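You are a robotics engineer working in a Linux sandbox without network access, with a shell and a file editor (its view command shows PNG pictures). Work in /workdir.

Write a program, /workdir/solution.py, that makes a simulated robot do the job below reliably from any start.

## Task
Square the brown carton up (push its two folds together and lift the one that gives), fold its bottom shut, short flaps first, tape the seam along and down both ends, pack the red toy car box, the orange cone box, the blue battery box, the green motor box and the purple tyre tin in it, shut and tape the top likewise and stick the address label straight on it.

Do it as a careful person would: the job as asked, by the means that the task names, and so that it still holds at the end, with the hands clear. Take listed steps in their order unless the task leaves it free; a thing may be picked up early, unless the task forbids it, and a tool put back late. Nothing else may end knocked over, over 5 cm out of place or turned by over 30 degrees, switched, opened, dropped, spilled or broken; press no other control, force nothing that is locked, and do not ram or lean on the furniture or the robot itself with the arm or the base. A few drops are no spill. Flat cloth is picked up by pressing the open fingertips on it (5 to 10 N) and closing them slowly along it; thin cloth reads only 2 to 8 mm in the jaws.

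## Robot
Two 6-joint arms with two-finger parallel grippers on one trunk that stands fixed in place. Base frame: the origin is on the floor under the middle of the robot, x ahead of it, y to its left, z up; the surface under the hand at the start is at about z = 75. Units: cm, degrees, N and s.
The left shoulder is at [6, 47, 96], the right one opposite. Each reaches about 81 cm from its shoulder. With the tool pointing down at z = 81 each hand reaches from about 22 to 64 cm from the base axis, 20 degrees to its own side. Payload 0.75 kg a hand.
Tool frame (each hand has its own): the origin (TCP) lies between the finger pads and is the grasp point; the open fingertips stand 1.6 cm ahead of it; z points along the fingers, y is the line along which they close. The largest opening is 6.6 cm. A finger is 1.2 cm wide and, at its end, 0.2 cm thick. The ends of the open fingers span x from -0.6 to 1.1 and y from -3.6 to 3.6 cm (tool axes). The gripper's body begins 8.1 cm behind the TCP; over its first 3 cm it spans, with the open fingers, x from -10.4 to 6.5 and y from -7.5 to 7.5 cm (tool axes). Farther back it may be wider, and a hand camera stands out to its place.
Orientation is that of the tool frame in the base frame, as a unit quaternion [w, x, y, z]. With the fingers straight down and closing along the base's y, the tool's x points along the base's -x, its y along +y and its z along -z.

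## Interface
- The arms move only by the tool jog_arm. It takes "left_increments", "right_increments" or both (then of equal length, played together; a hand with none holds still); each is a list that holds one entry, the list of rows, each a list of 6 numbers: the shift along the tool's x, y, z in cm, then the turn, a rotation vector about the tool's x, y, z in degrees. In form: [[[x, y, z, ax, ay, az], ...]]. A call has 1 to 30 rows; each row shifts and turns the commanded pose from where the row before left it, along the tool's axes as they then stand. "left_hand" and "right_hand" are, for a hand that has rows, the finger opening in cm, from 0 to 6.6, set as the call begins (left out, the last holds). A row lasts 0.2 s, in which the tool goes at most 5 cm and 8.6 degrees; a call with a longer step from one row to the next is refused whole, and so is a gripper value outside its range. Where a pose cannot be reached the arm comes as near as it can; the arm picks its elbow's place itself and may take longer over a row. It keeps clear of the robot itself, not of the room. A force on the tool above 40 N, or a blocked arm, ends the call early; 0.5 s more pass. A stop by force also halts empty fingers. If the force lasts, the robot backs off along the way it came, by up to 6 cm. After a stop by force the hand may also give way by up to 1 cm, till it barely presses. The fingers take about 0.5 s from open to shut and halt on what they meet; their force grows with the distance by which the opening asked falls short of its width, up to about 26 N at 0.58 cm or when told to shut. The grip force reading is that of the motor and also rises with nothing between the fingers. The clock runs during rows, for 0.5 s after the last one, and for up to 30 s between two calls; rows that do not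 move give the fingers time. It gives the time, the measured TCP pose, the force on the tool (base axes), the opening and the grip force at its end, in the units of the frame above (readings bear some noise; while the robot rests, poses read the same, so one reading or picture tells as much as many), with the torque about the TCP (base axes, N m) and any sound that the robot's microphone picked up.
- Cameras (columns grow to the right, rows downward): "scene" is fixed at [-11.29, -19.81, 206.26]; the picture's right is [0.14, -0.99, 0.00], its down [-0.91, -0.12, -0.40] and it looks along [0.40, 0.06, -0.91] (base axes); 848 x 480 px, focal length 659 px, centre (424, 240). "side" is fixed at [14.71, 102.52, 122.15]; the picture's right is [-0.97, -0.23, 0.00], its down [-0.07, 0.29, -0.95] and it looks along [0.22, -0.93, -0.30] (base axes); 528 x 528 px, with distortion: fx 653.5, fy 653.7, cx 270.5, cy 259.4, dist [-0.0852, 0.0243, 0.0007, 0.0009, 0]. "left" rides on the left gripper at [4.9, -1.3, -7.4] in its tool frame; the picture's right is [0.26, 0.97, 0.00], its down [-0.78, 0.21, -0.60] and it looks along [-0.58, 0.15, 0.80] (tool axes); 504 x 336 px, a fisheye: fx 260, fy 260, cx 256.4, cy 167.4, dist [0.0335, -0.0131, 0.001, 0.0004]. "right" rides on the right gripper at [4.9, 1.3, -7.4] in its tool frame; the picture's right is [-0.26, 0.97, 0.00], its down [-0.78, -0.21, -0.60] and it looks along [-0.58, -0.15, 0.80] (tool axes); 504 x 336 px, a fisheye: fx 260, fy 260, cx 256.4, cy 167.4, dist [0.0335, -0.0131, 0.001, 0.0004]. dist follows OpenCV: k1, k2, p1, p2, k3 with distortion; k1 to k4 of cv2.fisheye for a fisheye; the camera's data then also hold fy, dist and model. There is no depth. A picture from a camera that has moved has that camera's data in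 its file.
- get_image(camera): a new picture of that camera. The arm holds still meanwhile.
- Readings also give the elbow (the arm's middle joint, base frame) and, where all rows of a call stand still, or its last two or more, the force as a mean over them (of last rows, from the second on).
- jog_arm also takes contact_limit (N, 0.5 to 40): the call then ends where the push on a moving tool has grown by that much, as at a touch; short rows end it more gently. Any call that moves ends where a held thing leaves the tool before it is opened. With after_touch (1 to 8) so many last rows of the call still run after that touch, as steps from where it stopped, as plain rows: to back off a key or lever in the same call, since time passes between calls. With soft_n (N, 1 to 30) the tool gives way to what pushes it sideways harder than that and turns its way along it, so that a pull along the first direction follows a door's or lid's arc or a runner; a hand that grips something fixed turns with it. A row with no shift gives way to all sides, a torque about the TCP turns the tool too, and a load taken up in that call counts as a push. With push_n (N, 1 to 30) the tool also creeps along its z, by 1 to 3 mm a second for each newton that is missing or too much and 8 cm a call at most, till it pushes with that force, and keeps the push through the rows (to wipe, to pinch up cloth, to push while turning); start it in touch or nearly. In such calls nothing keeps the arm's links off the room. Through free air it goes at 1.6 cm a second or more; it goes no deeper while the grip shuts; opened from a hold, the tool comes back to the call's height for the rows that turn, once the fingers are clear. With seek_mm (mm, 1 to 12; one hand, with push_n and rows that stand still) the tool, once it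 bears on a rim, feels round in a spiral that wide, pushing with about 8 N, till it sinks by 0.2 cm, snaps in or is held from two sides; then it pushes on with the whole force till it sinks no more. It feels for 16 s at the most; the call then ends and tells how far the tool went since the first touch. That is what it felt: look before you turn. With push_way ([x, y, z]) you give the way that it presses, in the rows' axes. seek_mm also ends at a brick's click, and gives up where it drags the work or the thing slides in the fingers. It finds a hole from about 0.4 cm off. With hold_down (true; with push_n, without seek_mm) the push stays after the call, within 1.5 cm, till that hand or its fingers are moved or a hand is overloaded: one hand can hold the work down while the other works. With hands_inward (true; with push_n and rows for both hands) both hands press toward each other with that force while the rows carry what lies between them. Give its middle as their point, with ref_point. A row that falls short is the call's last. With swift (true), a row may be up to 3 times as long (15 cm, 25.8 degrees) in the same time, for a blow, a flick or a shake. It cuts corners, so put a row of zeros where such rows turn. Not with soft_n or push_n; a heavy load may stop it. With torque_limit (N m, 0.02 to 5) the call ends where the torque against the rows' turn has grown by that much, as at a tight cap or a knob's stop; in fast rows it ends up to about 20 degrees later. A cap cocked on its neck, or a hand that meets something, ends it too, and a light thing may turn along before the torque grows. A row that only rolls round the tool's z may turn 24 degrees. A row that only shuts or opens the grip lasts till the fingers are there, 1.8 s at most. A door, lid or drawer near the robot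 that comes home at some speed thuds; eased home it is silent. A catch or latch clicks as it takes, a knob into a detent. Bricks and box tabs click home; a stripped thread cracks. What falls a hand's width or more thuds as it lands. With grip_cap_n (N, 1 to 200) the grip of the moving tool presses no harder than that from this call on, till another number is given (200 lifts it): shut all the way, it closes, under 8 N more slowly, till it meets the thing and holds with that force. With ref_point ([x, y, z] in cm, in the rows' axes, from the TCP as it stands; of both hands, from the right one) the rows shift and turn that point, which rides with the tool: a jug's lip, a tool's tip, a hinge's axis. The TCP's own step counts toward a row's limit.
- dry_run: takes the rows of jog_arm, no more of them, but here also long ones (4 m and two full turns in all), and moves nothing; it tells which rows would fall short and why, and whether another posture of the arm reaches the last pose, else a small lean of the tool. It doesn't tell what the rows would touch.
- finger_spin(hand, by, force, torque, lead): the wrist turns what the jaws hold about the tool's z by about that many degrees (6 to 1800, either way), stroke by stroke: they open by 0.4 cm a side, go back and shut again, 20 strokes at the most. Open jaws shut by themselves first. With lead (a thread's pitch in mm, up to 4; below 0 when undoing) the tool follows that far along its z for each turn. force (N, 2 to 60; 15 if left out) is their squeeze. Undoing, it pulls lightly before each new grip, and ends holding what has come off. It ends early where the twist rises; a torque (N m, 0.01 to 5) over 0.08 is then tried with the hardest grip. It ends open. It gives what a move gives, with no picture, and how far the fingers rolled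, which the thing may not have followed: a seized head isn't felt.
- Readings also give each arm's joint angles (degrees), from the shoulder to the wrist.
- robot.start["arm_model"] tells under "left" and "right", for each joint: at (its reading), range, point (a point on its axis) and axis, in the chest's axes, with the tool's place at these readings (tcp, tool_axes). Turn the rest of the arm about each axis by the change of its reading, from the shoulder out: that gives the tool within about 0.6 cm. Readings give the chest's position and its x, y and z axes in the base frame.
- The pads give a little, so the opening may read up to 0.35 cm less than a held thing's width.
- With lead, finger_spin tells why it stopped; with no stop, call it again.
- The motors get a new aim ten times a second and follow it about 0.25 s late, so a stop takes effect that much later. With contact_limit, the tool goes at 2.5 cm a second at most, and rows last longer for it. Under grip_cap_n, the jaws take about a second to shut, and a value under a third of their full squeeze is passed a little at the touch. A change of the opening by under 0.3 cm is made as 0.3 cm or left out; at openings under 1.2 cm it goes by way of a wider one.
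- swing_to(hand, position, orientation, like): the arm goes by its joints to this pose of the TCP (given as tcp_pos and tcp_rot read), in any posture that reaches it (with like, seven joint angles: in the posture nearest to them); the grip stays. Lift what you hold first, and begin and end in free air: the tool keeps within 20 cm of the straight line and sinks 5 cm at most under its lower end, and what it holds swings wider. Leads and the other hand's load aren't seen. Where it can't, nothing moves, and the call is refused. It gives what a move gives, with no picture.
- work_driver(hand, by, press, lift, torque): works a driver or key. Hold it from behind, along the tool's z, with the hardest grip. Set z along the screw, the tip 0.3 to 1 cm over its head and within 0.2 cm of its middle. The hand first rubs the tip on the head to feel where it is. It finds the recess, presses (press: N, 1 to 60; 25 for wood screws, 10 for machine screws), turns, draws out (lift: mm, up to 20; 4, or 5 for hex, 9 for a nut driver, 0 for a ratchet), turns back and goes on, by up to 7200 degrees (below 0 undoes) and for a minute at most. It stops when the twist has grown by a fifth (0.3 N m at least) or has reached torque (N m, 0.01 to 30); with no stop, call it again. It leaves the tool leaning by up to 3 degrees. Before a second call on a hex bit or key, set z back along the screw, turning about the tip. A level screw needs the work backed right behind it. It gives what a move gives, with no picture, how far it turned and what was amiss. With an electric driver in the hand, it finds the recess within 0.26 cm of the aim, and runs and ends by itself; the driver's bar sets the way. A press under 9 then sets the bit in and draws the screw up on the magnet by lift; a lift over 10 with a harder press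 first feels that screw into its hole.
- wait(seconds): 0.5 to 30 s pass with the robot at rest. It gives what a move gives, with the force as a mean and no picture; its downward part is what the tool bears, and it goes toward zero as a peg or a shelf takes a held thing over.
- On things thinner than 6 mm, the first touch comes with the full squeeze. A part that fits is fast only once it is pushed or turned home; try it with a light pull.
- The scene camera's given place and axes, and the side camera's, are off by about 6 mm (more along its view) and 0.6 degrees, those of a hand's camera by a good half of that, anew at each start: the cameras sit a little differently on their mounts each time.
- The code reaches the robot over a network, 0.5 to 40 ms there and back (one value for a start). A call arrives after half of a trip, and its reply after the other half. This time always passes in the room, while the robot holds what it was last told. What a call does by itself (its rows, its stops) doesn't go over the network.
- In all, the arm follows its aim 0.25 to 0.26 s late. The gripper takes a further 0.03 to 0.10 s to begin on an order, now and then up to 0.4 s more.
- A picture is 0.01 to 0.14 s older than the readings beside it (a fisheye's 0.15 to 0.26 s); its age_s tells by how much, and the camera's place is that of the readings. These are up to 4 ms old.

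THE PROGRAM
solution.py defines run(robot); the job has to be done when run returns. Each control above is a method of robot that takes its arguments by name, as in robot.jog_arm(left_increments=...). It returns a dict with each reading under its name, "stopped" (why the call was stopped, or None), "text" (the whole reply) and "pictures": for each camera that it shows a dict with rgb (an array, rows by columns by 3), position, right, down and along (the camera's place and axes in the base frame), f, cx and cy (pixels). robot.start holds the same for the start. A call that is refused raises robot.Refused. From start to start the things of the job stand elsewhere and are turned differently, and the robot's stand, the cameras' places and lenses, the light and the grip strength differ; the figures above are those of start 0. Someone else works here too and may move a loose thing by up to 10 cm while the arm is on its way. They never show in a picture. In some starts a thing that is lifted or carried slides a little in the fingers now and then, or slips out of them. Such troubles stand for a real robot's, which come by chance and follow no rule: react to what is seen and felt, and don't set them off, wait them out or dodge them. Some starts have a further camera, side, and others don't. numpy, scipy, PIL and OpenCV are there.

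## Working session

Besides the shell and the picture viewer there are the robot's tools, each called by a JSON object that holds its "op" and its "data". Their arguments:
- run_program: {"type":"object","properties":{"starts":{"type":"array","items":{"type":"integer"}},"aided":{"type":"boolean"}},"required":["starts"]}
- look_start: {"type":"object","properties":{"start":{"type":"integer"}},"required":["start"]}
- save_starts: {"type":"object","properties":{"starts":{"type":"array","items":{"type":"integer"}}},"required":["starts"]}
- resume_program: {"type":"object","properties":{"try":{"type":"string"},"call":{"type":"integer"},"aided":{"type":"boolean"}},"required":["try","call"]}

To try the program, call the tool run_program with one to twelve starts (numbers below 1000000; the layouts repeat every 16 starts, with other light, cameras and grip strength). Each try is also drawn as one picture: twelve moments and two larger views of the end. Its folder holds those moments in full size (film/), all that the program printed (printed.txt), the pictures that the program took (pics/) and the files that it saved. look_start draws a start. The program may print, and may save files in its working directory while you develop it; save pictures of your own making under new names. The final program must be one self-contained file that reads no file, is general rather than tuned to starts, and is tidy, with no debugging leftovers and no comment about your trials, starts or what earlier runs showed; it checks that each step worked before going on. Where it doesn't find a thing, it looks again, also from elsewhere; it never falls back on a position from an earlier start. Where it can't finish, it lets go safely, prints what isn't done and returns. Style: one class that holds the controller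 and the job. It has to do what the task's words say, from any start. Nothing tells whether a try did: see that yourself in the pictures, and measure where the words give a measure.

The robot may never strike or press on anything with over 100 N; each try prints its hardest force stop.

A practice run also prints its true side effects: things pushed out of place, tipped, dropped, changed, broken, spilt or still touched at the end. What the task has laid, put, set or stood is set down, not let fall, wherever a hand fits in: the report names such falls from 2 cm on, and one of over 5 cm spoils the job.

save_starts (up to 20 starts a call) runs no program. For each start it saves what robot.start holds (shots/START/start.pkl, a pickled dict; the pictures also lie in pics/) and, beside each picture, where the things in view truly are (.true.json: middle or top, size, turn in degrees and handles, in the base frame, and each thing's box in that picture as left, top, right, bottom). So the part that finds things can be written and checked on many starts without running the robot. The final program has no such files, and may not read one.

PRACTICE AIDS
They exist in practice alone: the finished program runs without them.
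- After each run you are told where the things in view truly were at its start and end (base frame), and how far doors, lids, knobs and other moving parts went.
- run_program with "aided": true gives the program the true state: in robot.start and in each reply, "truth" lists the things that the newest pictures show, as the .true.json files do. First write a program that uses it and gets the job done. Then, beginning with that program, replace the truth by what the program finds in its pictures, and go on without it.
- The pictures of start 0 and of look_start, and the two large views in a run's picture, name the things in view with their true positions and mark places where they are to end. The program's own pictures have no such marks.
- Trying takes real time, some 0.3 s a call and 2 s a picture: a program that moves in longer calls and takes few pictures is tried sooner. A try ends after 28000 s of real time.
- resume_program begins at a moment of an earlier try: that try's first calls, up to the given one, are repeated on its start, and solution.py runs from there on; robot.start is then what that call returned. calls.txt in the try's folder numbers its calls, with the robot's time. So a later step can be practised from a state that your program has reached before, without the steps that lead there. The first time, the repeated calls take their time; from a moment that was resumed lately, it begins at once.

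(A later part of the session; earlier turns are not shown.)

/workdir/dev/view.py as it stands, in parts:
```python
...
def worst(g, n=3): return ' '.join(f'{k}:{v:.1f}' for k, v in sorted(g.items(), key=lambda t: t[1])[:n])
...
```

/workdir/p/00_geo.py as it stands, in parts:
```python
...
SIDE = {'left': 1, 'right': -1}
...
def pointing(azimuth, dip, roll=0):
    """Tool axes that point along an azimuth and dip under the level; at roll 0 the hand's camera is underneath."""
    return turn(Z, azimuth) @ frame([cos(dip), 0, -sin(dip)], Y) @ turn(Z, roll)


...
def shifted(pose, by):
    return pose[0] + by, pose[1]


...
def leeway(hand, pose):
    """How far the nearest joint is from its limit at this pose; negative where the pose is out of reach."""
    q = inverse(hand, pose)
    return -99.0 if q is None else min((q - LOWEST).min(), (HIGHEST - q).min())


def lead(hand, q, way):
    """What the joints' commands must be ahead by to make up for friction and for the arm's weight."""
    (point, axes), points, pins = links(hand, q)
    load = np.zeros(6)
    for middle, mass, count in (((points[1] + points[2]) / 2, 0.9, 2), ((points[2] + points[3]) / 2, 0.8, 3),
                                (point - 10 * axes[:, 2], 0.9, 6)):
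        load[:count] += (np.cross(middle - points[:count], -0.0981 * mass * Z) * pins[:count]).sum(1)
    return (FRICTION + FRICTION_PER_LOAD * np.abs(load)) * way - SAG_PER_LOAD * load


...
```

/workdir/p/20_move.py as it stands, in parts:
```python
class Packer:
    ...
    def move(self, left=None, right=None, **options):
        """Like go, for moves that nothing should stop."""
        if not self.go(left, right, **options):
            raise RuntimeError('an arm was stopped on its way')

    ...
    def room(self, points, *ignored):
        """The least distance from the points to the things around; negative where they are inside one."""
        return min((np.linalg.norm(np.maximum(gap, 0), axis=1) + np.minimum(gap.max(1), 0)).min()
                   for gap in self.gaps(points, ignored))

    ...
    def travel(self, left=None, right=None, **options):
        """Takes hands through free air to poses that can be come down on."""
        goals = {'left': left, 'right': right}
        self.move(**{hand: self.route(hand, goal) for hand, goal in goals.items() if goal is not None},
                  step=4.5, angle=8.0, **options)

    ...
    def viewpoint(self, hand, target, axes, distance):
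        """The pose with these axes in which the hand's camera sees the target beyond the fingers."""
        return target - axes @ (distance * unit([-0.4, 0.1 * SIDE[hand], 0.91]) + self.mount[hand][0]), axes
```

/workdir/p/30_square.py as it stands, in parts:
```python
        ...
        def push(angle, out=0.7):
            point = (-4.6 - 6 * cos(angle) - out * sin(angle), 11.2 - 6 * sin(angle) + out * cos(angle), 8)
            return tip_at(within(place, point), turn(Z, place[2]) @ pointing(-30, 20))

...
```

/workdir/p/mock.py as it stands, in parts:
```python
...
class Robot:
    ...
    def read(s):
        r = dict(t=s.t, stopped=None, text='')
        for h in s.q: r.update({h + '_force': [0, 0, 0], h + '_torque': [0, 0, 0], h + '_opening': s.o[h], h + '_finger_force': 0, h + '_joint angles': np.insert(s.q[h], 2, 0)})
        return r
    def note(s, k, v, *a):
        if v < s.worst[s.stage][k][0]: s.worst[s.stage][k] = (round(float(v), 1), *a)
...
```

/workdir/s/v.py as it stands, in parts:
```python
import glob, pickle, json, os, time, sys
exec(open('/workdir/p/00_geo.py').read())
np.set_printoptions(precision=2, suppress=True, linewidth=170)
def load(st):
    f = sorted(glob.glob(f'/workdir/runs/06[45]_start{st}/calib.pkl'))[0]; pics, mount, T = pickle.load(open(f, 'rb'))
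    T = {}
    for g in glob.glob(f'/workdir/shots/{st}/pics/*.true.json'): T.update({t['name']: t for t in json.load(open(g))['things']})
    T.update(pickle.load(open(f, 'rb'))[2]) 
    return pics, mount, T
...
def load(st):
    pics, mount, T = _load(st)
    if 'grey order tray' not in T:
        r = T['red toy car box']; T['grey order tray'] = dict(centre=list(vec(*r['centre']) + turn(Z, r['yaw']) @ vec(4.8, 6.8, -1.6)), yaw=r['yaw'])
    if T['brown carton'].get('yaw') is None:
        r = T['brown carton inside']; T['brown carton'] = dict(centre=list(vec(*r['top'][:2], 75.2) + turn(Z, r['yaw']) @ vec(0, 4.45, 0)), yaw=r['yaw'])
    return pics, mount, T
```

```bash
cd /workdir; cat p/30_square.py p/90_run.py p/95_dev.py p/b p/mock.py p/mockpatch.py; cat dev/m
```

```text
    # ------------------------------------------------------------ the carton's state

    def note(self, axes, upper, lower):
        """Takes the carton to stand with these axes, turned by its heading, and with its flaps at these angles."""
        self.attitude, self.upper, self.lower = axes, upper, lower
        self.looks['carton'] = 'brown', list(resting(panels(axes, upper, lower)))

    def body(self, place=None, axes=None):
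        """The pose of the carton's middle, as it is or as it would rest at a place with these axes."""
        middle, level = spot(self.place['carton'] if place is None else place)
        axes = self.attitude if axes is None else axes
        return middle - panels(axes, self.upper, self.lower)[..., 2].min() * Z, level @ axes

    def stand_back(self, *hands):
        """Takes the hands, or both, to where their cameras see the carton from its sides; gives all cameras' pictures."""
        hands = hands or SIDE
        target = spot(self.place['carton'])[0] + 8 * Z
        self.travel(**{hand: self.viewpoint(hand, target, pointing(-65 * SIDE[hand], 42), 40) for hand in hands})
        return [self.look(name) for name in ('scene', *hands)]

    # ------------------------------------------------------------ squaring the carton

    def stop_pose(self, place, along, inward, high, lean=22):
        """The left hand's pose with its shut fingers at the flat carton's left fold."""
        return tip_at(within(place, (along, 19.2 - inward, high + 0.25)), turn(Z, place[2]) @ pointing(-90, 90 - lean, 180))

    def lift_pose(self, place, along, inward, high, lean=14):
        """The right hand's pose with the pad of its outer finger at the flat carton's right fold."""
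        return tip_at(within(place, (along, inward - 18.5, high)), turn(Z, place[2]) @ turn(X, lean) @ pointing(0, 90), -3.3)

    def make_room(self):
        """Slides the flat carton to where it lies straight and both its folds can be got at."""
        sheet = block((-12.7, -18.6, 0.5), (12.7, 18.6, 0.5))

        def merit(place):
            hands = [hand_points(self.stop_pose(place, -3, -1, 0.3), 0), hand_points(self.lift_pose(place, -3, -1.5, 0.3))]
            return (3 * min(self.room(np.vstack([within(place, sheet), *hands]), 'carton'), 2) - 0.3 * abs(place[2])
                    - 0.2 * abs(place[0] - near) - 0.1 * abs(place[1] + 17))

        near = max(41, self.place['table'][0] + 14)
        for _ in range(4):
            above = self.viewpoint('right', spot(self.place['tape gun'])[0] - 8 * X, pointing(45, 70), 40)
            self.travel(right=above)
            views = [self.look('scene'), self.look('right')]
            self.find('tape gun', views)
            self.find('carton', views)
            now = self.place['carton']
            best = max((vec(near + x, y, angle) for x in (-2, 0, 2) for y in range(-30, -5) for angle in (-8, 0, 8)), key=merit)
            if merit(now) > merit(best) - 1.5:
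                return
            press = [tip_at(within(place, (-2, -4, 1)), turn(Z, place[2]) @ pointing(0, 90)) for place in np.linspace(now, best, 6)]
            self.travel(right=shifted(press[0], 2 * Z), right_hand=6.6)
            self.touch('right', -Z, 4)
            sink = (self.pose('right')[0][2] - press[0][0][2] - 1.0) * Z
            self.move(right=[shifted(pose, sink) for pose in press], step=0.8, angle=3, touching=['right'])
            self.move(right=shifted(press[-1], 5 * Z), step=1)

    def square_up(self):
        """Pushes the two folds together, lifts the right one and takes it over till the walls stand square."""
        place = self.place['carton']

        def left(inward, high, lean=22):
            return self.stop_pose(place, -3, inward, high + level['left'], lean)

        def right(inward, high, lean=14):
            return self.lift_pose(place, -3, inward, high + level['right'], lean)

        def corner(angle, lean=10, below=1.0):
            return right(15.3 - (15 - below) * cos(angle), 0.45 + (15 - below) * sin(angle) + np.interp(angle, (10, 55), (1, -0.8)), lean)

        level = dict.fromkeys(SIDE, 0)
        self.travel(left=left(-1, 4), right=right(-1.5, 4), left_hand=0, right_hand=6.6)
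        self.move(left=left(-1, 1.5), right=right(-1.5, 1.5), step=1)
        for hand, pose in (('left', left(0, 0)), ('right', right(0, 0))):
            self.touch(hand, -Z, 3)
            level[hand] = self.pose(hand)[0][2] - pose[0][2]
        self.say('level', level)
        self.move(left=left(-0.8, 0), right=right(-1.5, 0.4), step=0.5)
        self.move(left=left(-0.3, -0.3), right=right(0.8, 0.3), step=0.4, touching=SIDE)
        self.say('at folds')
        self.move(left=[left(0.3, -0.3), left(0.7, -0.3)], right=[right(2.2, 1.2), right(3.1, 2.8)], step=0.4, touching=SIDE)
        self.say('pushed')
        for angles in (range(16, 32, 3), range(34, 59, 3), range(61, 92, 3)):
            self.move(left=[left(0.7 + np.interp(a, (60, 75, 90), (0, 0.3, -0.2)), np.interp(a, (60, 78), (-0.3, 3)), np.interp(a, (60, 82), (22, 36))) for a in angles],
                      right=[corner(a) for a in angles], step=1, touching=SIDE)
            self.say('arc', angles[-1])
        self.move(right=corner(92, 3), angle=2, touching=SIDE)
        self.move(left=[left(-2, 5, 36), left(-6, 12, 36)], step=1.5)
        self.say('held')
        self.place['carton'] = vec(*within(place, (0, 7.6, 0))[:2], place[2])
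        self.note(LYING, OPEN, OPEN)

    def lock_square(self):
        """Folds in the left short flap, which keeps the walls square."""
        place = self.place['carton']

        def push(angle, out=0.7):
            point = (-4.6 - 6 * cos(angle) - out * sin(angle), 11.2 - 6 * sin(angle) + out * cos(angle), 8)
            return tip_at(within(place, point), turn(Z, place[2]) @ pointing(-30, 20))

        self.travel(left=shifted(push(-20), 5 * Y + 4 * Z))
        self.move(left=push(-20))
        self.move(left=[push(angle) for angle in range(-10, 101, 10)], step=1, touching=['left'])
        self.say('flap')
        self.move(left=[push(70), push(60, 4), push(30, 7)], step=1.5)
        self.move(right=[shifted(self.aim['right'], vec(0, -0.5, 2)), shifted(self.aim['right'], vec(0, -3, 6))], step=0.7)
        self.note(LYING, (58, 0, 0, 0), OPEN)
        self.find('carton', self.stand_back())

    STAGES = ['get_bearings', 'make_room', 'square_up', 'lock_square']


import pickle, glob, os, time
np.set_printoptions(precision=1, suppress=True, linewidth=200)


class Counter:
    def __init__(s, robot): s.r = robot; s.n = 0; s.start = robot.start; s.Refused = getattr(robot, 'Refused', Exception); s.truth = {}
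    def __getattr__(s, k):
        def f(**a):
            out = getattr(s.r, k)(**a); s.n += 1
            if k == 'get_image': s.truth.update({t['name']: dict(t, n=s.n) for t in out.get('truth', [])})
            elif out.get('stopped') and 'contact_limit' not in a: print('   STOP', s.n, out['stopped'][:60])
            if out.get('sound'): print('   SOUND', s.n, out['sound'])
            return out
        return f


class Dev(Packer):
    def told(s, since=0):
        T = {n: t for n, t in s.robot.truth.items() if t['n'] > since}; c = T.get('brown carton')
        return (f"C{c['centre']} {c.get('yaw')} t{c.get('tilt')} " if c else '') + ' '.join(sorted(f"{n.split()[2][0]}{n.split()[3][0]}={t['now']:.0f}" for n, t in T.items() if n.startswith('brown') and 'now' in t and abs(t['now']) > 1 and n[13:] not in ('back wall',)))
    def say(s, *a, cams=('scene',)):
        if 'MOCK' in globals() or not VERBOSE: return
        n = s.robot.n
        for c in cams: s.look(c)
        print(f' #{n}', *[np.round(v, 2) if isinstance(v, (float, np.ndarray)) else {k: round(float(w), 2) for k, w in v.items()} if isinstance(v, dict) else v for v in a], *[f"{h[0]}{s.lag(h)}" for h in SIDE], s.told(n))
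    def find(s, name, views, *a, **k):
        if 'MOCK' in globals(): return 0
        r = Packer.find(s, name, views, *a, **k)
        if s.stage != 'get_bearings': s.log.append((name, s.place[name], s.looks[name], [{k: v for k, v in p.items() if k != 'tint'} for p in views], s.gains, dict(s.robot.truth)))
        if VERBOSE and s.stage != 'get_bearings': print(f' #{s.robot.n} found', name, s.place[name], f'{r:.1f}', s.told(s.robot.n - 6) if name == 'carton' else '')
        return r


def run(robot):
    d = Dev(Counter(robot)); d.log = []; first = 0
    if 'MOCK' in globals(): robot.prepare(d); first = 1
    elif robot.start['t'] > 0:
        last = d.last; state = pickle.load(open(glob.glob(f'/workdir/runs/{FROM}/state_{CALL}.pkl')[0], 'rb')); d.__dict__.update(state); d.robot.n = CALL; d.last = last
        first = Packer.STAGES.index(state['stage']) + 1 if state['stage'] in Packer.STAGES else 0
        if 'STEP' in globals(): first = STEP
        elif 'index' in state and Packer.STAGES[state['index']:][:1] == [state['stage']]: first = state['index'] + 1
    try:
        for d.index, d.stage in list(enumerate(Packer.STAGES))[first:]:
            if 'MOCK' in globals(): robot.stage = d.stage
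            getattr(d, d.stage)()
            if 'MOCK' not in globals():
                pickle.dump({k: v for k, v in d.__dict__.items() if k not in ('robot', 'log', 'last')}, open(f'state_{d.robot.n}.pkl', 'wb')); print(f'== {d.stage} #{d.robot.n} t={d.last["t"]:.0f}')
    except RuntimeError as e: print('FAIL', d.stage, d.robot.n, e)
    finally:
        if 'MOCK' not in globals(): pickle.dump(d.log, open('finds.pkl', 'wb'))
#!/bin/bash
# b [FROM CALL] : build the dev solution
cd /workdir; cat p/[0-9][0-9]_*.py > solution.py; echo "VERBOSE = ${V:-1}" >> solution.py
[ -n "$1" ] && echo "FROM, CALL = '$1', $2" >> solution.py
[ -n "$3" ] && echo "STEP = $3" >> solution.py
python -m pyflakes solution.py 2>/dev/null | grep -v "FROM\|CALL\|STEP"; true
"""mock.py [-v] [starts]: ideal kinematics, no world; per stage: least joint leeway, arm gap, room to things"""
import pickle, sys, os, collections
from scipy.spatial import cKDTree
import numpy as np
class Robot:
    def __init__(s, start, g):
        s.g = g; s.st = start; s.start = pickle.load(open(f'/workdir/shots/{start % 16}/start.pkl', 'rb')); s.t = 0; s.stage = ''
        s.q = {h: np.delete(g['vec'](*s.start[h + '_joint angles']), 2) for h in g['SIDE']}
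        s.c = {h: g['forward'](h, s.q[h] + g['lead'](h, s.q[h], 0)) for h in s.q}; s.o = {h: 6.6 for h in s.q}; s.w = {h: 0 for h in s.q}
        s.worst = collections.defaultdict(lambda: dict(lim=(99,), arms=(99,), room=(99,), speed=(99,)))
    def prepare(s, d):
        s.d = d; d.place.update(pickle.load(open('/workdir/s/places.pkl', 'rb'))[s.st % 16]); s.stage = 'park'; d.park()
    def read(s):
        r = dict(t=s.t, stopped=None, text='')
        for h in s.q: r.update({h + '_force': [0, 0, 0], h + '_torque': [0, 0, 0], h + '_opening': s.o[h], h + '_finger_force': 0, h + '_joint angles': np.insert(s.q[h], 2, 0)})
        return r
    def note(s, k, v, *a):
        if v < s.worst[s.stage][k][0]: s.worst[s.stage][k] = (round(float(v), 1), *a)
    def pts(s, h):
        pose, J, _ = s.g['links'](h, s.q[h]); return s.g['hand_points'](pose, s.o[h]), np.vstack([np.linspace(J[1], J[2], 12), np.linspace(J[2], J[3], 12)])
    def jog_arm(s, **k):
        g = s.g; n = max(len(k.get(h + '_increments', [[]])[0]) for h in s.q); assert 1 <= n <= 30
        for h in s.q: s.o[h] = k.get(h + '_hand', s.o[h])
        ln = next(f.f_lineno for f in iter(lambda f=[sys._getframe()]: f.__setitem__(0, f[0].f_back) or f[0], None) if f.f_code.co_name not in ('f', 'send', 'go', 'move', 'travel', 'grip', 'touch', 'park', 'stand_back'))
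        for i in range(n if 'contact_limit' not in k else (n + 1) // 2):
            for h in s.q:
                if h + '_increments' not in k: continue
                r = np.array(k[h + '_increments'][0][i]); assert np.linalg.norm(r[:3]) <= 5 and np.linalg.norm(r[3:]) <= 8.6
                p, R = s.c[h]; s.c[h] = (p + R @ r[:3], R @ g['spin'](r[3:])); q = g['inverse'](h, s.c[h])
                if q is None: s.note('lim', -99, h[0], ln); continue
                q0 = s.q[h]; s.w[h] = np.clip(s.w[h] + (q - g['lead'](h, q, s.w[h]) - s.q[h]) / .1, -1, 1); s.q[h] = q - g['lead'](h, q, s.w[h])
                m = np.minimum(q - g['LOWEST'], g['HIGHEST'] - q); s.note('lim', m.min(), h[0], int(m.argmin()), ln); s.note('speed', -np.abs(s.q[h] - q0).max(), h[0], ln)
                if i % 2 == 0 or i == n - 1:
                    P, A = s.pts(h); P = P[np.linalg.norm(P - s.c[h][0], axis=1) > 5.5]
                    s.note('room', min(s.d.room(P, 'carton'), P[:, 2].min() - 75, s.d.room(A[6:], 'carton') - 3), h[0], ln)
            if i % 2 == 0 or i == n - 1:
                a, b = [s.pts(h) for h in s.q]
                s.note('arms', min(cKDTree(a[0]).query(b[0])[0].min(), cKDTree(a[0]).query(b[1])[0].min() - 3.5, cKDTree(b[0]).query(a[1])[0].min() - 3.5), ln)
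        s.t += .2 * n + .5; r = s.read(); r['stopped'] = 'touch' if 'contact_limit' in k else None; return r
    def get_image(s, camera): return dict(pictures={camera: dict(s.start['pictures'][camera], rgb=np.zeros((8, 8, 3)))})
    def wait(s, seconds): s.t += seconds; return s.read()
def one(st):
    g = {'MOCK': 1}; exec(compile(open('/workdir/solution.py').read(), 'solution', 'exec'), g); exec(open('/workdir/p/mockpatch.py').read(), g)
    g['print'] = lambda *a, **k: print(st, *a, **k); r = Robot(st, g); g['run'](r); return dict(r.worst), r.t
if __name__ == '__main__':
    from multiprocessing import Pool
    os.chdir('/tmp'); sts = list(map(int, sys.argv[1:] or range(16))); R = Pool(2).map(one, sts)
    for stage in dict.fromkeys(k for w, _ in R for k in w):
        print(f'{stage:14s}', *[f"{k}={min((w[stage][k], st) for (w, _), st in zip(R, sts) if stage in w)}".replace("'", '').replace(' ', '') for k in ('lim', 'arms', 'room', 'speed')])
    print('time', round(max(t for _, t in R)))
def _touch(s, hand, way, most, limit=5):
    if hasattr(s, 'slide_to'): pass
    s.move(**{hand: shifted(s.aim[hand], most / 2 * unit(way))}); return True
Packer.touch = _touch
_mr = Packer.make_room
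def _make_room(s):
    import sys
    def find(name, *a, **k):
        b = sys._getframe(1).f_locals.get('best')
        if name == 'carton' and b is not None: s.place[name] = b
    s.find = find; _mr(s); del s.find
Packer.make_room = _make_room
#!/usr/bin/env python3
"""m [-r RUNPREFIX] [-o out] cols width cam/i,j,k[/x0,y0,x1,y1] ...   (cam: scene side left right film or a glob of saved files; index 'a' = all, 'i:j' slice; start pictures left out)"""
import sys, cv2, numpy as np, os, glob
a = sys.argv[1:]; run = ''; out = '/workdir/v/a.png'
while a[0].startswith('-'):
    if a[0] == '-r': run = a[1]
    if a[0] == '-o': out = '/workdir/v/' + a[1] + '.png'
    a = a[2:]
run = sorted(glob.glob(f'/workdir/runs/{run}*'))[-1]
cols, w = int(a[0]), int(a[1]); ims = []
if os.path.exists(out): os.remove(out)
for spec in a[2:]:
    cam, *r = spec.split('/')
    if cam == 'film': fs = sorted(glob.glob(f'{run}/film/*.png'))
    elif cam in ('scene', 'side', 'left', 'right'): fs = [f for f in sorted(glob.glob(f'{run}/pics/*_{cam}.png'), key=lambda f: int(os.path.basename(f).split('_')[0])) if '/000_' not in f]
    else: fs = sorted(glob.glob(f'{run}/{cam}.png') + glob.glob(f'{run}/{cam}.jpg'))
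    sel = []
    for i in (r[0] if r else 'a').split(','):
        if i == 'a': sel += fs
        elif ':' in i: sel += fs[slice(*[int(v) if v else None for v in i.split(':')])]
        elif -len(fs) <= int(i) < len(fs): sel.append(fs[int(i)])
    for f in sel:
        im = cv2.imread(f)
        if len(r) > 1:
            x0, y0, x1, y1 = map(int, r[1].split(',')); im = im[y0:y1, x0:x1]
        g = im.astype(float) / 255
        im = (np.clip(g / max(np.percentile(g, 99), .3), 0, 1) ** 0.75 * 255).astype('uint8')
        im = cv2.resize(im, (w, round(im.shape[0] * w / im.shape[1])), interpolation=cv2.INTER_CUBIC if w > im.shape[1] else cv2.INTER_AREA)
        cv2.putText(im, os.path.basename(f)[:-4], (4, 14), 0, .5, (0, 255, 255), 1)
        ims.append(im)
rows = []
for i in range(0, len(ims), cols):
    r = ims[i:i + cols]; h = max(m.shape[0] for m in r)
    r = np.hstack([np.pad(m, ((0, h - m.shape[0]), (0, 0), (0, 0))) for m in r]); rows.append(np.pad(r, ((0, 0), (0, cols * w - r.shape[1]), (0, 0))))
cv2.imwrite(out, np.vstack(rows)); print(run, len(ims), np.vstack(rows).shape)
```

View /workdir/start0/pics/000_scene.png

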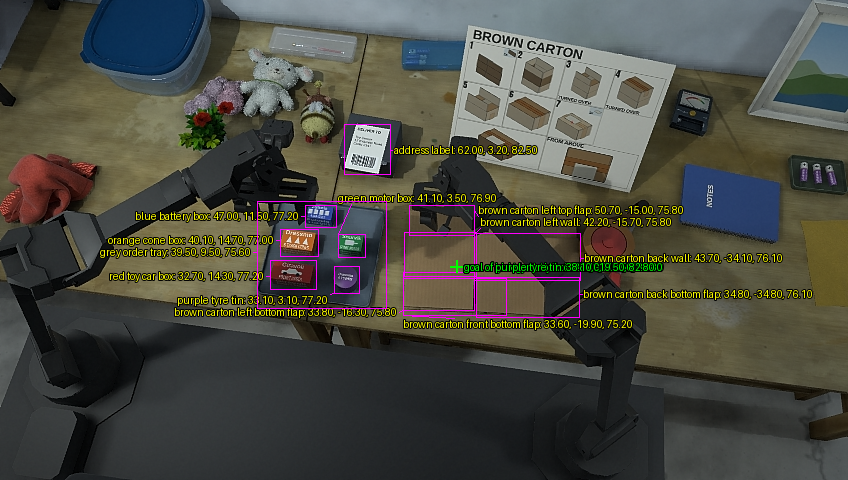

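```bash
cd /workdir; python - <<'E'
import cv2
im=cv2.imread('shots/0/pics/000_scene.png')[15:200,445:690]
cv2.imwrite('v/a.png',cv2.resize(im,None,fx=4,fy=4,interpolation=cv2.INTER_CUBIC))
E
cat dev/e18.py dev/e20.py dev/e23.py | cut -c1-260; python - <<'E'
import pickle,numpy as np
np.set_printoptions(precision=0,suppress=True)
P=pickle.load(open('/workdir/s/places.pkl','rb'))
for k in range(16):
    p=P[k]; print(k,'edge',round(p['table'][0]),*[f"{n.split()[0]}{p[n]}" for n in ('carton','tray','label','tape gun')])
E
```

```text
FROM='020'
def run(robot):
    d = Bot(robot); d.tr('side'); c, Kz = d.frame()
    K0 = Kz @ LIE; C0 = c + A(0, -.4, 7.85)
    def G(C, K, out=0, sg=1):
        u, v, n = K.T; z = unit(v - .36 * u)
        return (C - 10.6 * v + 7.7 * n + 1 * u - out * z, axes(z, y=sg * n))
    sg = -1
    d.go(left=tipped(A(35, 25, 95), d.aim['left'][1]), right=up(d.aim['right'], 6))
    d.swing('right', *up(G(C0, K0, 4, sg), 6))
    d.go(right=G(C0, K0, 4, sg), ro=4, step=1.5, quiet=False); d.go(right=G(C0, K0, 0, sg), step=1, quiet=False)
    d.go(right=[d.aim['right']] * 4, ro=0, touch='r', quiet=False); d.tr('side'); d.pic('right')
    def at(r, lift):
        K = turn(Z, -4 * (1 - r / 90)) @ turn(Y, r) @ LIE; C = C0 + (A(40, -12, 0) - C0) * r / 90; C[2] = 75 + rise(K) + lift
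        return G(C, K, 0, sg)
    d.go(right=at(0, 2), step=.6, touch='r', quiet=False); d.tr('side')
    for r0 in (0, 45):
        d.go(right=[at(r, 2) for r in range(r0 + 5, r0 + 46, 5)], touch='r', quiet=False); d.tr('side')
    d.go(right=at(90, -.2), step=.5, touch='r', quiet=False); d.tr('side')
    d.go(right=[d.aim['right']] * 3, ro=3); d.go(right=up(d.aim['right'], 6)); d.tr('side'); d.tr('scene')
FROM='032'
def plan(c, K):
    W = lambda x, y, z: c + K @ A(x + 7.7, y, z - 75)
    def P(f, s, r0=5.0, t=0):
        r = np.radians(f); return tipped(W(0, s * (11.2 - r0 * np.sin(r) + .45 * np.cos(r)), 92.35 + r0 * np.cos(r) + .35 * np.sin(r)), K @ turn(X, t) @ DOWN)
    def L(f, s, y, R, r0=5.5):
        r = np.radians(f); return tipped(W(s * (7.7 - r0 * np.sin(r) + .8 * np.cos(r)), y, 92.75 + r0 * np.cos(r) + .3 * np.sin(r)), K @ R)
    return W, P, L
def run(robot):
    d = Bot(robot); d.tr('side'); c, K = d.frame(); W, P, L = plan(c, K)
    RL = K @ aim(-75, 35)
    d.to("left", tipped(W(-2, 22, 97), RL))
    d.go(left=tipped(W(0, 16, 94), RL), right=[up(P(60, 1, t=20), 8), up(P(-15, -1, t=25), 5), P(-15, -1, t=25)], lo=5, ro=0)
    d.go(left=tipped(W(0, 11.9, 90.5), RL), step=1, quiet=False)
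    d.go(right=[P(f, -1, 5.5, np.interp(f, [0, 90], [25, 0])) for f in range(-5, 46, 10)], quiet=False, touch='r'); d.tr('side')
    d.go(right=[P(f, -1, 5, np.interp(f, [0, 90], [25, 0])) for f in range(55, 96, 10)], quiet=False, touch='r'); d.tr('side')
    d.go(left=tipped(W(0, 16, 100), RL))
    for z in (90.0, 89.2, 88.4):
        c, K = d.frame(); W, P, L = plan(c, K)
        Q = lambda z: tipped(W(0, -11 + 4, z), K @ DOWN)
        d.go(right=[Q(93), Q(z)], step=.8, quiet=False, touch='r'); d.tr('side')
        d.go(right=Q(98), step=2); T = d.tr('side')
        if T['brown carton right bottom flap']['now'] > 85: break
    c, K = d.frame(); W, P, L = plan(c, K)
    RB = aim(-70, 45); RF = aim(20, 45)
    d.go(left=[up(L(-25, 1, 6, RB), 6), L(-25, 1, 6, RB)], right=[tipped(W(-3, -5, 103), K @ aim(20, 60)), up(L(-25, -1, 3, RF), 5), L(-25, -1, 3, RF)][:], lo=0, quiet=False)
    for f0, f1 in ((-15, 45), (55, 95)):
        ff = range(f0, f1 + 1, 10)
        d.go(left=[L(f, 1, 6, RB, np.interp(f, [40, 90], [5.5, 4.5])) for f in ff], right=[L(f, -1, np.interp(f, [30, 90], [3, -2]), RF, np.interp(f, [40, 90], [5.5, 4.5])) for f in ff], quiet=False, touch='lr'); d.tr('side')
    d.go(left=[L(50, 1, 6, RB), up(L(30, 1, 8, RB), 3)], right=[L(50, -1, -2, RF), up(L(0, -1, -4, RF), 3)]); d.tr('side'); d.tr('left')
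FROM='035'; CALL=107
def run(robot):
    d = Bot(robot); d.tr('side'); c, K = d.frame()
    W = lambda x, y, z: c + K @ A(x + 7.7, y, z - 75)
    Q = lambda z: tipped(W(0, 7, z), K @ turn(X, 10) @ DOWN)
    d.go(left=tipped(A(38, 14, 100), aim(-90, 35)), right=[Q(99), Q(95)], ro=0)
    d.go(right=Q(89.9), step=1, touch='r'); d.tr('side'); d.go(right=[Q(95), up(Q(101.5), 0)], step=2); d.tr('side'); c, K = d.frame()
    C = c + K @ A(7.7, 0, 0); R0 = axes(A(0, .36, -1), y=-X)
    G = lambda C, K, out=0: (C + K @ (A(7.7, -1, 23.3) - out * R0[:, 2]), K @ R0)
    d.go(right=[G(C, K, 5), G(C, K)], ro=4, step=2); d.go(right=[d.aim['right']] * 4, ro=0, touch='r')
    a0 = rv(K)[2]; E = A(42, -12, 75)
    d.go(right=[G(C + (E - C) * t, turn(Z, a0 + (-90 - a0) * t)) for t in np.linspace(.1, 1, 10)], ang=5, touch='r', quiet=False)
    d.go(right=[d.aim['right']] * 3, ro=3); d.go(right=G(E, turn(Z, -90), 5))
    C, K = d.stand(E, np.eye(3))
    def L(h, f, x, r0=5.5):
        s = SIDE[h]; r = np.radians(f); el = np.interp(f, [0, 90], [25, 42])
        return tipped(C + K @ A(x, s * (7.7 - r0 * np.sin(r) + .8 * np.cos(r)), 17.75 + r0 * np.cos(r) + .6 * np.sin(r)), K @ aim(-90 * s, el))
    d.to('right', up(L('right', -30, 0), 5), 5); d.go(left=L('left', -20, 0), right=L('right', -20, 0), lo=5, ro=5, quiet=False)
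    for f0, f1 in ((-10, 20), (30, 60), (70, 100)):
        d.go(**{h: [L(h, f, 0, np.interp(f, [40, 90], [5.5, 5])) for f in range(f0, f1 + 1, 5)] for h in SIDE}, quiet=False, touch='lr'); d.tr('side')
0 edge 22 carton[ 43. -27.   5.] tray[39.  9. -0.] label[62.  3. -4.] tape[ 47. -50.  -8.]
1 edge 28 carton[ 45. -15.  11.] tray[45. 24. -0.] label[65. 18. -4.] tape[ 57. -40.  -7.]
2 edge 19 carton[ 39. -12.   9.] tray[35. 24. -0.] label[54. 16. -0.] tape[ 45. -37.   6.]
3 edge 24 carton[ 37. -13. -11.] tray[40. 19. -0.] label[60. 13.  7.] tape[ 50. -41.  13.]
4 edge 24 carton[40. -9. 12.] tray[36. 26. 91.] label[62. 13. -7.] tape[ 50. -41.  23.]
5 edge 28 carton[ 47. -22.   5.] tray[44. 14.  0.] label[63.  7. -0.] tape[ 52. -46.   1.]
6 edge 23 carton[ 40. -18. -23.] tray[39. 20. -0.] label[58. 14. -2.] tape[ 48. -45.  -8.]
7 edge 23 carton[ 45. -11.  16.] tray[38. 24. 81.] label[61. 19. -6.] tape[ 52. -41.  -8.]
8 edge 20 carton[ 42. -10.  32.] tray[35. 25.  0.] label[58. 18. -7.] tape[ 42. -41. -12.]
9 edge 29 carton[ 51. -14.   1.] tray[46. 18. -2.] label[64. 13.  0.] tape[ 56. -43. -19.]
10 edge 29 carton[ 49. -16.  -5.] tray[44. 19. 91.] label[62.  8. -3.] tape[ 55. -50.  -7.]
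11 edge 18 carton[ 41. -10.  -1.] tray[34. 25.  1.] label[53. 19.  5.] tape[ 46. -38.   8.]
12 edge 34 carton[ 51. -19.  -4.] tray[50. 20. -0.] label[68. 13.  4.] tape[ 57. -45. -10.]
13 edge 23 carton[ 41. -19.   6.] tray[39. 20.  1.] label[61. 13.  0.] tape[ 53. -46.  -2.]
14 edge 24 carton[ 42. -19.   0.] tray[40. 20.  0.] label[59. 14. -3.] tape[ 49. -43. -13.]
15 edge 23 carton[ 40. -30. -22.] tray[37. 11.  7.] label[57.  2.  3.] tape[ 53. -53.  -6.]
```

View /workdir/v/a.png

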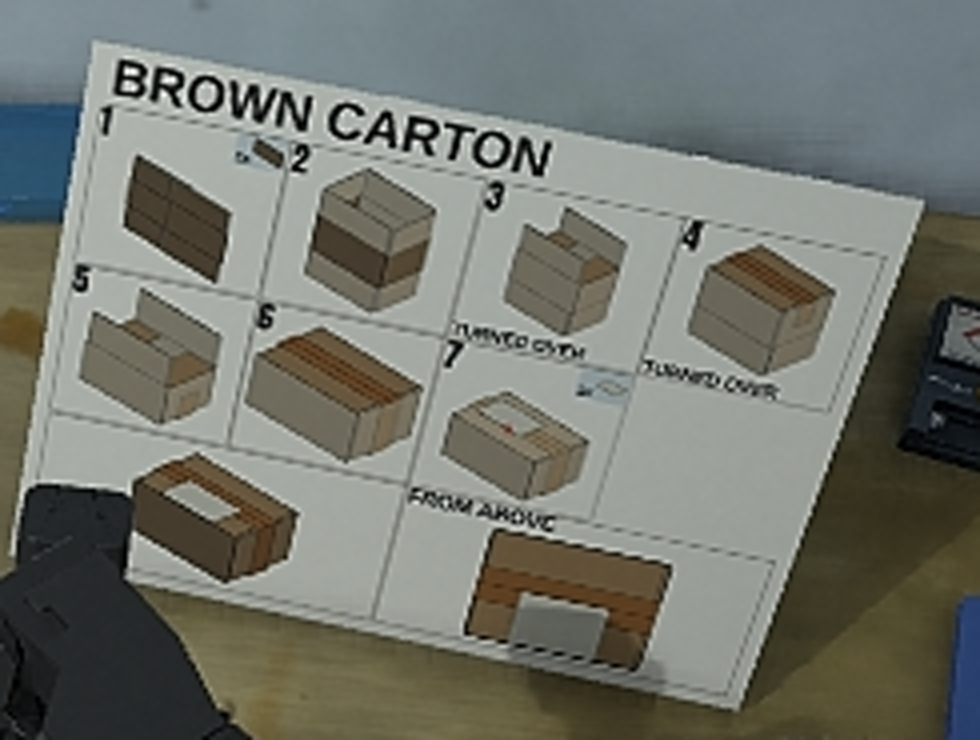

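```bash
cd /workdir; python - <<'E'
import json
T=json.load(open('shots/0/pics/000_scene.true.json'))
for t in (T if isinstance(T,list) else T['things']):
    if 'label' in t['name'] or t['name']=='brown carton' or 'goal' in t['name'] or 'tin' in t['name']: print(str(t)[:700])
E
cat dev/e41.py dev/e42.py dev/flaplib.py dev/e39.py | cut -c1-330
```

```text
{'name': 'brown carton', 'centre': [42.5, -19.2, 75.2], 'size': [22.0, 10.1, 0.4], 'yaw': -86.0, 'tilt': 0, 'foot_top_z': [75.0, 75.3]}
{'name': 'purple tyre tin', 'centre': [33.1, 3.1, 77.2], 'size': [4.9, 4.9, 3.6], 'yaw': -90.0, 'tilt': 0, 'foot_top_z': [75.4, 79.0], 'box': [334, 266, 359, 293]}
{'name': 'address label', 'centre': [62.0, 3.2, 82.5], 'size': [7.6, 11.4, 0.0], 'yaw': -94.0, 'tilt': 0, 'foot_top_z': [82.4, 82.6], 'box': [344, 124, 390, 174]}
FROM='060'; CALL=197
def run(robot):
    d = Bot(robot); C, K = d.stand(A(40.9, -15.6, 75), turn(Z, -6)); zh = 17.35
    off, Gt = A(-14.56, -2.51, 11.94), np.column_stack([unit([-.79, .03, .61]), unit([.02, 1, -.02]), unit([-.61, 0, -.79])]); Gt = Rot.from_matrix(Gt).as_matrix()
    def Q(u, z, psi=0, v=0):
        W = K @ turn(Y, -psi); R = np.column_stack([-W[:, 2], W[:, 0], -W[:, 1]]) @ Gt.T
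        return (C + K @ A(u, v, zh + .75 + z) - R @ off, R)
    P = lambda v, z, u=-3, el=27: tipped(C + K @ A(u, v, zh + .45 + z), K @ aim(-76, el, 180))
    d.go(left=P(-4.2, 8))
    for v, z in ((-4.2, 3), (-3.2, 0), (-2.6, -4)): d.go(left=P(v, z), step=.6, touch='l', quiet=False); d.tr('side')
    C, K = d.stand(C, K)
    def go(*w, step=.6): d.go(right=list(w), step=step, ang=3, touch='r'); gripped(d, 'side', C, K); print('      ', d.n, d.err('right').round(1), rv(d.pose('right')[1] @ d.aim['right'][1].T).round(), d.last['right_opening'], d.T.get('brown carton', {}).get('centre'))
    go(Q(14.5, -3, 0, -14), Q(14.5, -5.5, 0), step=2)
    for u, psi in ((12, 0), (10.5, -4), (9, -8), (7.5, -11), (6, -14)): go(Q(u, -5.5, psi))
    go(Q(6, -3, -14)); go(Q(6, -1.2, -14))
FROM='061'; CALL=222
def run(robot):
    d = Bot(robot); C, K = d.stand(A(40.8, -16.2, 75), turn(Z, -6)); zh = 17.35
    S = dict(off=A(-14.56, -2.51, 11.94), G=Rot.from_matrix(np.column_stack([unit([-.79, .03, .61]), unit([.02, 1, -.02]), unit([-.61, 0, -.79])])).as_matrix())
    def Q(u, z, psi=0, v=0):
        W = K @ turn(Y, -psi); R = np.column_stack([-W[:, 2], W[:, 0], -W[:, 1]]) @ S['G'].T
        return (C + K @ A(u, v, zh + .75 + z) - R @ S['off'], R)
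    P = lambda v, z, u=-3, el=27: tipped(C + K @ A(u, v, zh + .45 + z), K @ aim(-76, el, 180))
    def go(*w, step=.6):
        d.go(right=list(w), step=step, ang=3, touch='r'); r = gripped(d, 'side', C, K); print('      ', d.n, d.err('right').round(1), d.last['right_opening'], d.T.get('brown carton', {}).get('centre')); return r
    for z in np.arange(-.8, 4, .4):
        d.go(right=Q(7.5, z, -11, .7), touch='r'); t = d.last['right_torque'][1]; print(round(z, 1), t, d.err('right'))
        if t > -.25: break
    o, G = go(Q(9.5, z + .5, 0, .7)); print(o, G)
    if 'MOCK' not in globals(): S.update(off=o, G=G)
    for z in (.6, -.4, -1.2): go(Q(9.5, z))
    go(Q(3.5, z))
    d.go(left=[P(-2.6, 0), P(-2.6, 3)], step=1); d.go(left=P(5, 3, 0, 35), step=1); d.go(left=P(5, -4, 0, 35), step=.6, touch='l', quiet=False); d.pic('scene')
    go(Q(-3, z, 0), Q(-9, z, 5)); d.go(right=[Q(-9, 5, 5), Q(0, 8, 0, -20)]); d.go(left=[P(5, 1, 0, 35), P(7, 6, 0, 35)]); d.pic('scene'); d.tr('side')
    d.go(left=(C + A(15, 18, 28), aim(-85, 35, 180))); d.pic('left')
    d.go(left=(C + A(16, 17, 22), aim(-80, 30, 180))); d.pic('left')
def holder(C, K, zh, u, z):
    """right hand over both short flaps; u, z: the upper fingertip"""
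    R = K @ turn(X, 11) @ turn(Y, -23) @ turn(Z, -90) @ DOWN
    return tipped(C + K @ A(u, -2.0, zh + z), R, 6.6, 1)
def flank(h, C, K, zh, f, u, press=.5, over=2.2, az=0):
    """the finger flanks on the edge of a long flap at angle f"""
    s = SIDE[h]; r = np.radians(f); el = np.interp(f, [10, 50, 65, 90], [0, 20, 20, 38]); R = aim(-90 * s + az, el)
    edge = A(u, s * (7.7 - 7.7 * np.sin(r)), zh + .45 + 7.7 * np.cos(r) - press)
    return (C + K @ (edge - R @ A(.75 + .375 * over, 0, 1.6 - over)), K @ R)
def edge(h, C, K, zh, f, u, dz=0, az=15, over=2.2):
    """a spot of the finger flanks on the edge of a long flap at angle f"""
    s = SIDE[h]; r = np.radians(f); R = aim(-s * (90 - az), np.interp(f, [15, 45, 70], [0, 15, 22]))
    e = A(u, s * (7.7 - 7.7 * np.sin(r)), zh + .45 + 7.7 * np.cos(r) + .17 * np.sin(r) + dz)
    return (C + K @ (e - R @ A(.85 + .33 * over, 0, 1.6 - over)), K @ R)
def pinch(h, C, K, zh, f, u=-9.8, r=5.8, el=-3):
    """the jaws on the near end of a long flap at angle f"""
    s = SIDE[h]; T = turn(X, s * f)
    return (C + K @ (A(u, s * 7.67, zh + .4) + r * T @ Z), K @ T @ aim(-s * 6 * np.sin(np.radians(f)), el))
def arc(h, C, K, zh, f, u=0, dz=0, over=2.0, el=15, az=75):
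    """a spot of the finger flanks on the edge of a long flap at angle f; small camera up"""
    s = SIDE[h]; r = np.radians(f); R = aim(-s * az, el, 180)
    e = A(u, s * (7.7 - 7.7 * np.sin(r)), zh + .45 + 7.7 * np.cos(r) + .17 * np.sin(r) + dz)
    return (C + K @ (e - R @ A(-.35 - .42 * over, 0, 1.6 - over)), K @ R)
def gun(P, K, psi, gam, L=27.0, da=0):
    """the hand that puts the roller's middle at P, the gun leaning by psi toward the robot"""
    G = K @ turn(Y, -psi); h, b, a = -G[:, 2], G[:, 0], -G[:, 1]; g = np.radians(gam)
    return (P - L * h - da * a, axes(h * np.cos(g) - a * np.sin(g), y=b))
def gripped(d, cam='side', C=None, K=None):
    """roller's middle and gun axes (h, b, a) in the tool frame, from the truth"""
    p, R = d.pose('right')
    if 'MOCK' in globals(): g = np.radians(80); h = A(-np.sin(g), 0, np.cos(g)); return 25.5 * h - 2.3 * Y, np.column_stack([h, Y, np.cross(h, Y)])
    d.hush = 1; t = d.tr(cam)['red tape gun']; d.hush = 0; c = A(*t['handles'][0]); w = A(*t['centre']) - c; a = unit(np.cross(w, R[:, 1])); h = turn(a, -11.3) @ unit(w); b = np.cross(a, h)
    P = c + 23.3 * h - 2.7 * b; print('      roller', (P if C is None else (P - C) @ K - A(0, 0, 18.1)).round(1), 'lean', round(np.degrees(np.arcsin(h[0]))), round(np.degrees(np.arcsin(h[1]))), 'ty', d.last['right_torque'][1], 'ez', d.err('right')[2].round(1), d.last.get('sound') or '')
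    return R.T @ (P - p), R.T @ np.column_stack([h, b, a])
FROM='050'; CALL=179
def run(robot):
    d = Bot(robot); C, K = d.stand(A(40.3, -12.1, 75), turn(Z, 5)); zh = 17.35
    S = lambda v, z: tipped(C + K @ A(8, v, z), K @ aim(-80, 33, 180))
    d.go(left=[S(12, 29), S(13, 12), S(10, 8)]); d.go(left=S(2.3, 8), step=.6, touch='l'); d.go(left=[S(12, 12), S(12, 29)]); C, K = d.stand(C, turn(Z, -12))
    if 'MOCK' in globals(): K = turn(Z, -15); C = A(40.3, -14, 75)
    G = turn(Z, 8) @ DOWN; u = turn(Z, 8) @ X; p = A(39.2, -41.9, 78.4)
    d.to('right', (p + 22 * Z, G), 5); d.go(right=(p + 5 * Z, G)); d.pic('right'); d.go(right=(p, G), step=1.5)
    d.go(right=[d.aim['right']] * 7, ro=0, touch='r', quiet=False, grip_cap_n=9)
    d.go(right=[(p + u * 21 * (1 - np.cos(r)) + Z * 21 * np.sin(r), G) for r in np.radians([10, 20, 30])], step=1, quiet=False); off, Gt = gripped(d)
    d.go(right=[d.aim['right']] * 4, ro=0, grip_cap_n=200, quiet=False); print(d.last['right_finger_force'])
    if 'MOCK' in globals(): g = np.radians(60); h = A(-np.sin(g), 0, np.cos(g)); off, Gt = 19.4 * h - 2.7 * Y, np.column_stack([h, Y, np.cross(h, Y)])
    print(off, Gt)
    def Q(u, z, psi=0, v=0):
        W = K @ turn(Y, -psi); R = np.column_stack([-W[:, 2], W[:, 0], -W[:, 1]]) @ Gt.T
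        return (C + K @ A(u, v, zh + .75 + z) - R @ off, R)
    p, R = d.aim['right']; c = p + R @ off; T = turn(G[:, 1], 20)
    d.go(right=(c + T @ (p - c) + 2 * Z, T @ R), ang=4); d.go(right=Q(8, -3, 0, -24), ang=5, quiet=False); o2, G2 = gripped(d, 'side', C, K); print(o2, G2); d.pic('scene'); d.pic('right')
    P = lambda v, z, u=-3, el=27: tipped(C + K @ A(u, v, zh + .45 + z), K @ aim(-70, el, 180))
    d.go(left=P(-2.4, 8))
    for z in (1, -2, -5): d.go(left=P(-2.4, z), step=.6, touch='l', quiet=False); d.tr('side')
```

```bash
cd /workdir; python - <<'E'
import re
s=open('p/mock.py').read()
s=s.replace("""s.note('room', min(s.d.room(P, 'carton'), P[:, 2].min() - 75, s.d.room(A[6:], 'carton') - 3), h[0], ln)""",
"""ign = ['carton'] + getattr(s.d, 'handled', []); v = min(s.d.room(P, *ign), P[:, 2].min() - 75, s.d.room(A[6:], *ign) - 3)
                    if v < s.worst[s.stage]['room'][0]: s.note('room', v, h[0], ln, min([(P[:, 2].min() - 75, 'top')] + [(min(s.d.room(P, *(set(s.d.place) - {n})), s.d.room(A[6:], *(set(s.d.place) - {n})) - 3), n[:4]) for n in s.d.place if n not in ign])[1])""")
open('p/mock.py','w').write(s)
E
p/b; time python p/mock.py
```

```text
park           lim=((19.0,r,4,12),11) arms=((5.5,12),9) room=((13.6,l,12,tabl),7) speed=((-7.2,r,12),11)
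make_room      lim=((23.3,r,1,713),9) arms=((39.7,701),12) room=((-0.8,r,713,top),3) speed=((-10.0,r,701),1)
square_up      lim=((12.5,l,1,739),15) arms=((13.7,745),2) room=((0.1,r,3,tape),9) speed=((-9.8,r,730),6)
lock_square    lim=((0.5,l,4,766),15) arms=((8.9,761),1) room=((-3.2,l,763,plat),3) speed=((-12.3,l,766),8)
time 72
real	0m18.163s
user	0m35.689s
sys	0m0.106s
```

```bash
cd /workdir; sed -i 's/turn(Z, place\[2\]) @ pointing(-30, 20))/turn(Z, place[2]) @ pointing(-45, 20))/; s/near = max(41, self/near = max(42, self/' p/30_square.py; p/b; sed -n '713p;766p' solution.py; python p/mock.py
```

```text
            self.move(right=[shifted(pose, sink) for pose in press], step=0.8, angle=3, touching=['right'])
        self.find('carton', self.stand_back())
2 FAIL lock_square 25 the left hand cannot reach [29. 18. 88.]
11 FAIL lock_square 17 the left hand cannot reach [30. 18. 88.]
12 FAIL lock_square 25 the left hand cannot reach [37. 11. 88.]
1 FAIL lock_square 25 the left hand cannot reach [31. 15. 88.]
8 FAIL lock_square 25 the left hand cannot reach [31. 18. 88.]
park           lim=((19.0,r,4,12),11) arms=((5.5,12),9) room=((13.6,l,12,tabl),7) speed=((-7.2,r,12),11)
make_room      lim=((23.3,r,1,713),9) arms=((39.7,701),12) room=((0.0,r,713,top),1) speed=((-10.0,r,701),0)
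square_up      lim=((11.0,l,1,739),15) arms=((13.8,745),2) room=((-0.2,r,736,top),8) speed=((-9.9,r,730),7)
lock_square    lim=((-0.2,l,4,766),0) arms=((9.9,761),3) room=((-1.4,l,763,plat),0) speed=((-11.3,l,766),6)
time 70
```

```bash
cd /workdir; python - <<'E'
import pickle
s=pickle.load(open('shots/0/start.pkl','rb'))
for j in s['arm_model']['left']['joints'] if isinstance(s['arm_model']['left'],dict) else s['arm_model']['left']: print(j)
E
grep -n "def swing" -A22 dev/core.py | cut -c1-200 | head -60
```

```text
85:    def swing(s, h, p, R, flip=False):
86-        q = joints(h, p, R, flip)[0]; q0 = s.q(h)
87-        s.last = s.robot.swing_to(hand=h, position=[float(v) for v in p], orientation=[float(v) for v in np.roll(Rot.from_matrix(R).as_quat(), 1)], like=[float(v) for v in np.insert(q, 2, 0)])
88-        s.n += 1; s.aim[h] = s.cmd[h] = (p, R); s.way[h] = np.sign(q - q0); s.qa[h] = s.q(h); s.save()
89-    def tr(s, cam='scene'):
90-        s.pic(cam); T = {t['name']: t for t in s.seen.get('truth', [])}
91-        s.T = T; c = T.get('brown carton')
92-        if s.log: s.log[max(s.log)]['T'] = T; s.dump()
93-        if not getattr(s, 'hush', 0): print(f'   [{s.n}]', c and (c['centre'], c.get('yaw'), c.get('tilt')), ' '.join(sorted(f"{n.split()[2][0]}{n.split()[3][0]}={t['now']:.0f}" for n, t in T.items
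94-        return T
95-    def stand(s, C, K, cam='side'):
96-        """true centre on the table and axes (x along the seam) of the standing carton, nearest to the expected ones"""
97-        if 'MOCK' in globals(): return C, K
98-        T = s.tr(cam); c = T.get('brown carton') or s.tr('scene')['brown carton']; a = rv(K)[2]; b = c['yaw']; K = turn(Z, a + (b - a + 90) % 180 - 90)
99-        return min((A(*c['centre'][:2], 75) + K @ A(k * .1, k * 7.67, 0) for k in (1, -1)), key=lambda p: np.linalg.norm(p - C)), K
100-    def feel(s, h, way, most, limit=5, step=.3):
101-        """goes along way till it touches; gives how far that was"""
102-        p, R = s.aim[h]; hit = not s.go(**{h: (p + most * unit(way), R)}, step=step, contact_limit=limit)
103-        d = (s.pose(h)[0] - p) @ unit(way); print(f'   feel {h[0]} #{s.n} hit={hit} at {d:.2f}', s.pose(h)[0], s.F(h)); return dTraceback (most recent call last):
  File "<stdin>", line 3, in <module>
KeyError: 'joints'
```

```bash
cd /workdir; python - <<'E'
import pickle
s=pickle.load(open('shots/0/start.pkl','rb'))
print(str(s['arm_model']['left'])[:1500])
E
```

```text
{'at': [52.22, 18.56, 0.0, 67.38, 0.1, 94.85, 52.11], 'range': [[-175.0, 175.0], [-104.0, 70.0], [0.0, 0.0], [2.0, 178.0], [-175.0, 175.0], [-105.0, 126.0], [-175.0, 175.0]], 'point': [[6.0, 47.0, -4.8], [6.0, 47.0, 0.0], [6.0, 47.0, 0.0], [15.31, 34.99, 26.54], [27.53, 19.22, 27.96], [33.64, 11.34, 28.67], [33.54, 11.44, 18.19]], 'axis': [[0.0, 0.0, -1.0], [0.7904, 0.6126, 0.0], [0.0, 0.0, 0.0], [0.7904, 0.6126, 0.0], [-0.6111, 0.7884, -0.0708], [0.7905, 0.6125, -0.0017], [0.0098, -0.0098, 0.9999]], 'slides': [False, False, False, False, False, False, False], 'tcp': [33.45, 11.53, 8.69], 'tool_axes': [[-1.0, 0.0013, 0.009], [0.0014, 1.0, 0.0098], [-0.009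, 0.0098, -0.9999]]}
```

```bash
cd /workdir; python - <<'E'
s=open('p/30_square.py').read()
s=s.replace("pointing(-45, 20))","pointing(-30, 20))")
s=s.replace("self.move(left=[push(70), push(60, 4), push(30, 7)], step=1.5)","self.move(left=[push(70), push(30), shifted(push(-20), 3 * Y + 2 * Z), shifted(push(-20), 5 * Y + 7 * Z)], step=1.5)")
s=s.replace("""        self.travel(**{hand: self.viewpoint(hand, target, pointing(-65 * SIDE[hand], 42), 40) for hand in hands})
""","""        self.travel(**{hand: easiest(hand, [self.viewpoint(hand, target, pointing(-azimuth * SIDE[hand], dip), 40)
                                            for dip in (42, 55) for azimuth in (90, 105)]) for hand in hands})
""")
open('p/30_square.py','w').write(s)
s=open('p/00_geo.py').read()
s=s.replace('''def lead(hand, q, way):''','''def easiest(hand, poses):
    """The first of the poses that is well within the joints' limits, or else the one that is most so."""
    return max(poses, key=lambda pose: min(leeway(hand, pose), 15))


def lead(hand, q, way):''')
open('p/00_geo.py','w').write(s)
E
p/b; python p/mock.py
```

```text
park           lim=((19.0,r,4,12),11) arms=((5.5,12),9) room=((13.6,l,12,tabl),7) speed=((-7.2,r,12),11)
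make_room      lim=((23.3,r,1,719),9) arms=((39.7,707),12) room=((0.0,r,719,top),1) speed=((-10.0,r,707),0)
square_up      lim=((11.0,l,1,745),15) arms=((13.8,751),2) room=((-0.2,r,742,top),8) speed=((-9.9,r,736),7)
lock_square    lim=((4.6,l,5,769),11) arms=((8.9,767),1) room=((-0.1,l,767,plat),0) speed=((-9.9,l,772),0)
time 75
```

```bash
cd /workdir; sed -i "s/near = max(42, self.place\['table'\]\[0\] + 14)/near = max(42, self.place['table'][0] + 13)/; s/for x in (-2, 0, 2) for y in range(-30, -5)/for x in (0, 2) for y in range(-30, -5)/; s/- 0.2 \* abs(place\[0\] - near)/- 0.2 * abs(place[0] - near) - max(near - place[0], 0)/" p/30_square.py; p/b; python p/mock.py
```

```text
park           lim=((19.0,r,4,12),11) arms=((5.5,12),9) room=((13.6,l,12,tabl),7) speed=((-7.2,r,12),11)
make_room      lim=((23.3,r,1,719),9) arms=((39.7,707),12) room=((0.0,r,719,top),1) speed=((-10.0,r,707),1)
square_up      lim=((11.0,l,1,745),15) arms=((13.8,751),8) room=((-0.3,r,3,tape),2) speed=((-9.9,r,736),7)
lock_square    lim=((4.6,l,5,769),11) arms=((8.9,767),1) room=((0.4,l,767,plat),11) speed=((-10.0,r,772),9)
time 75
```

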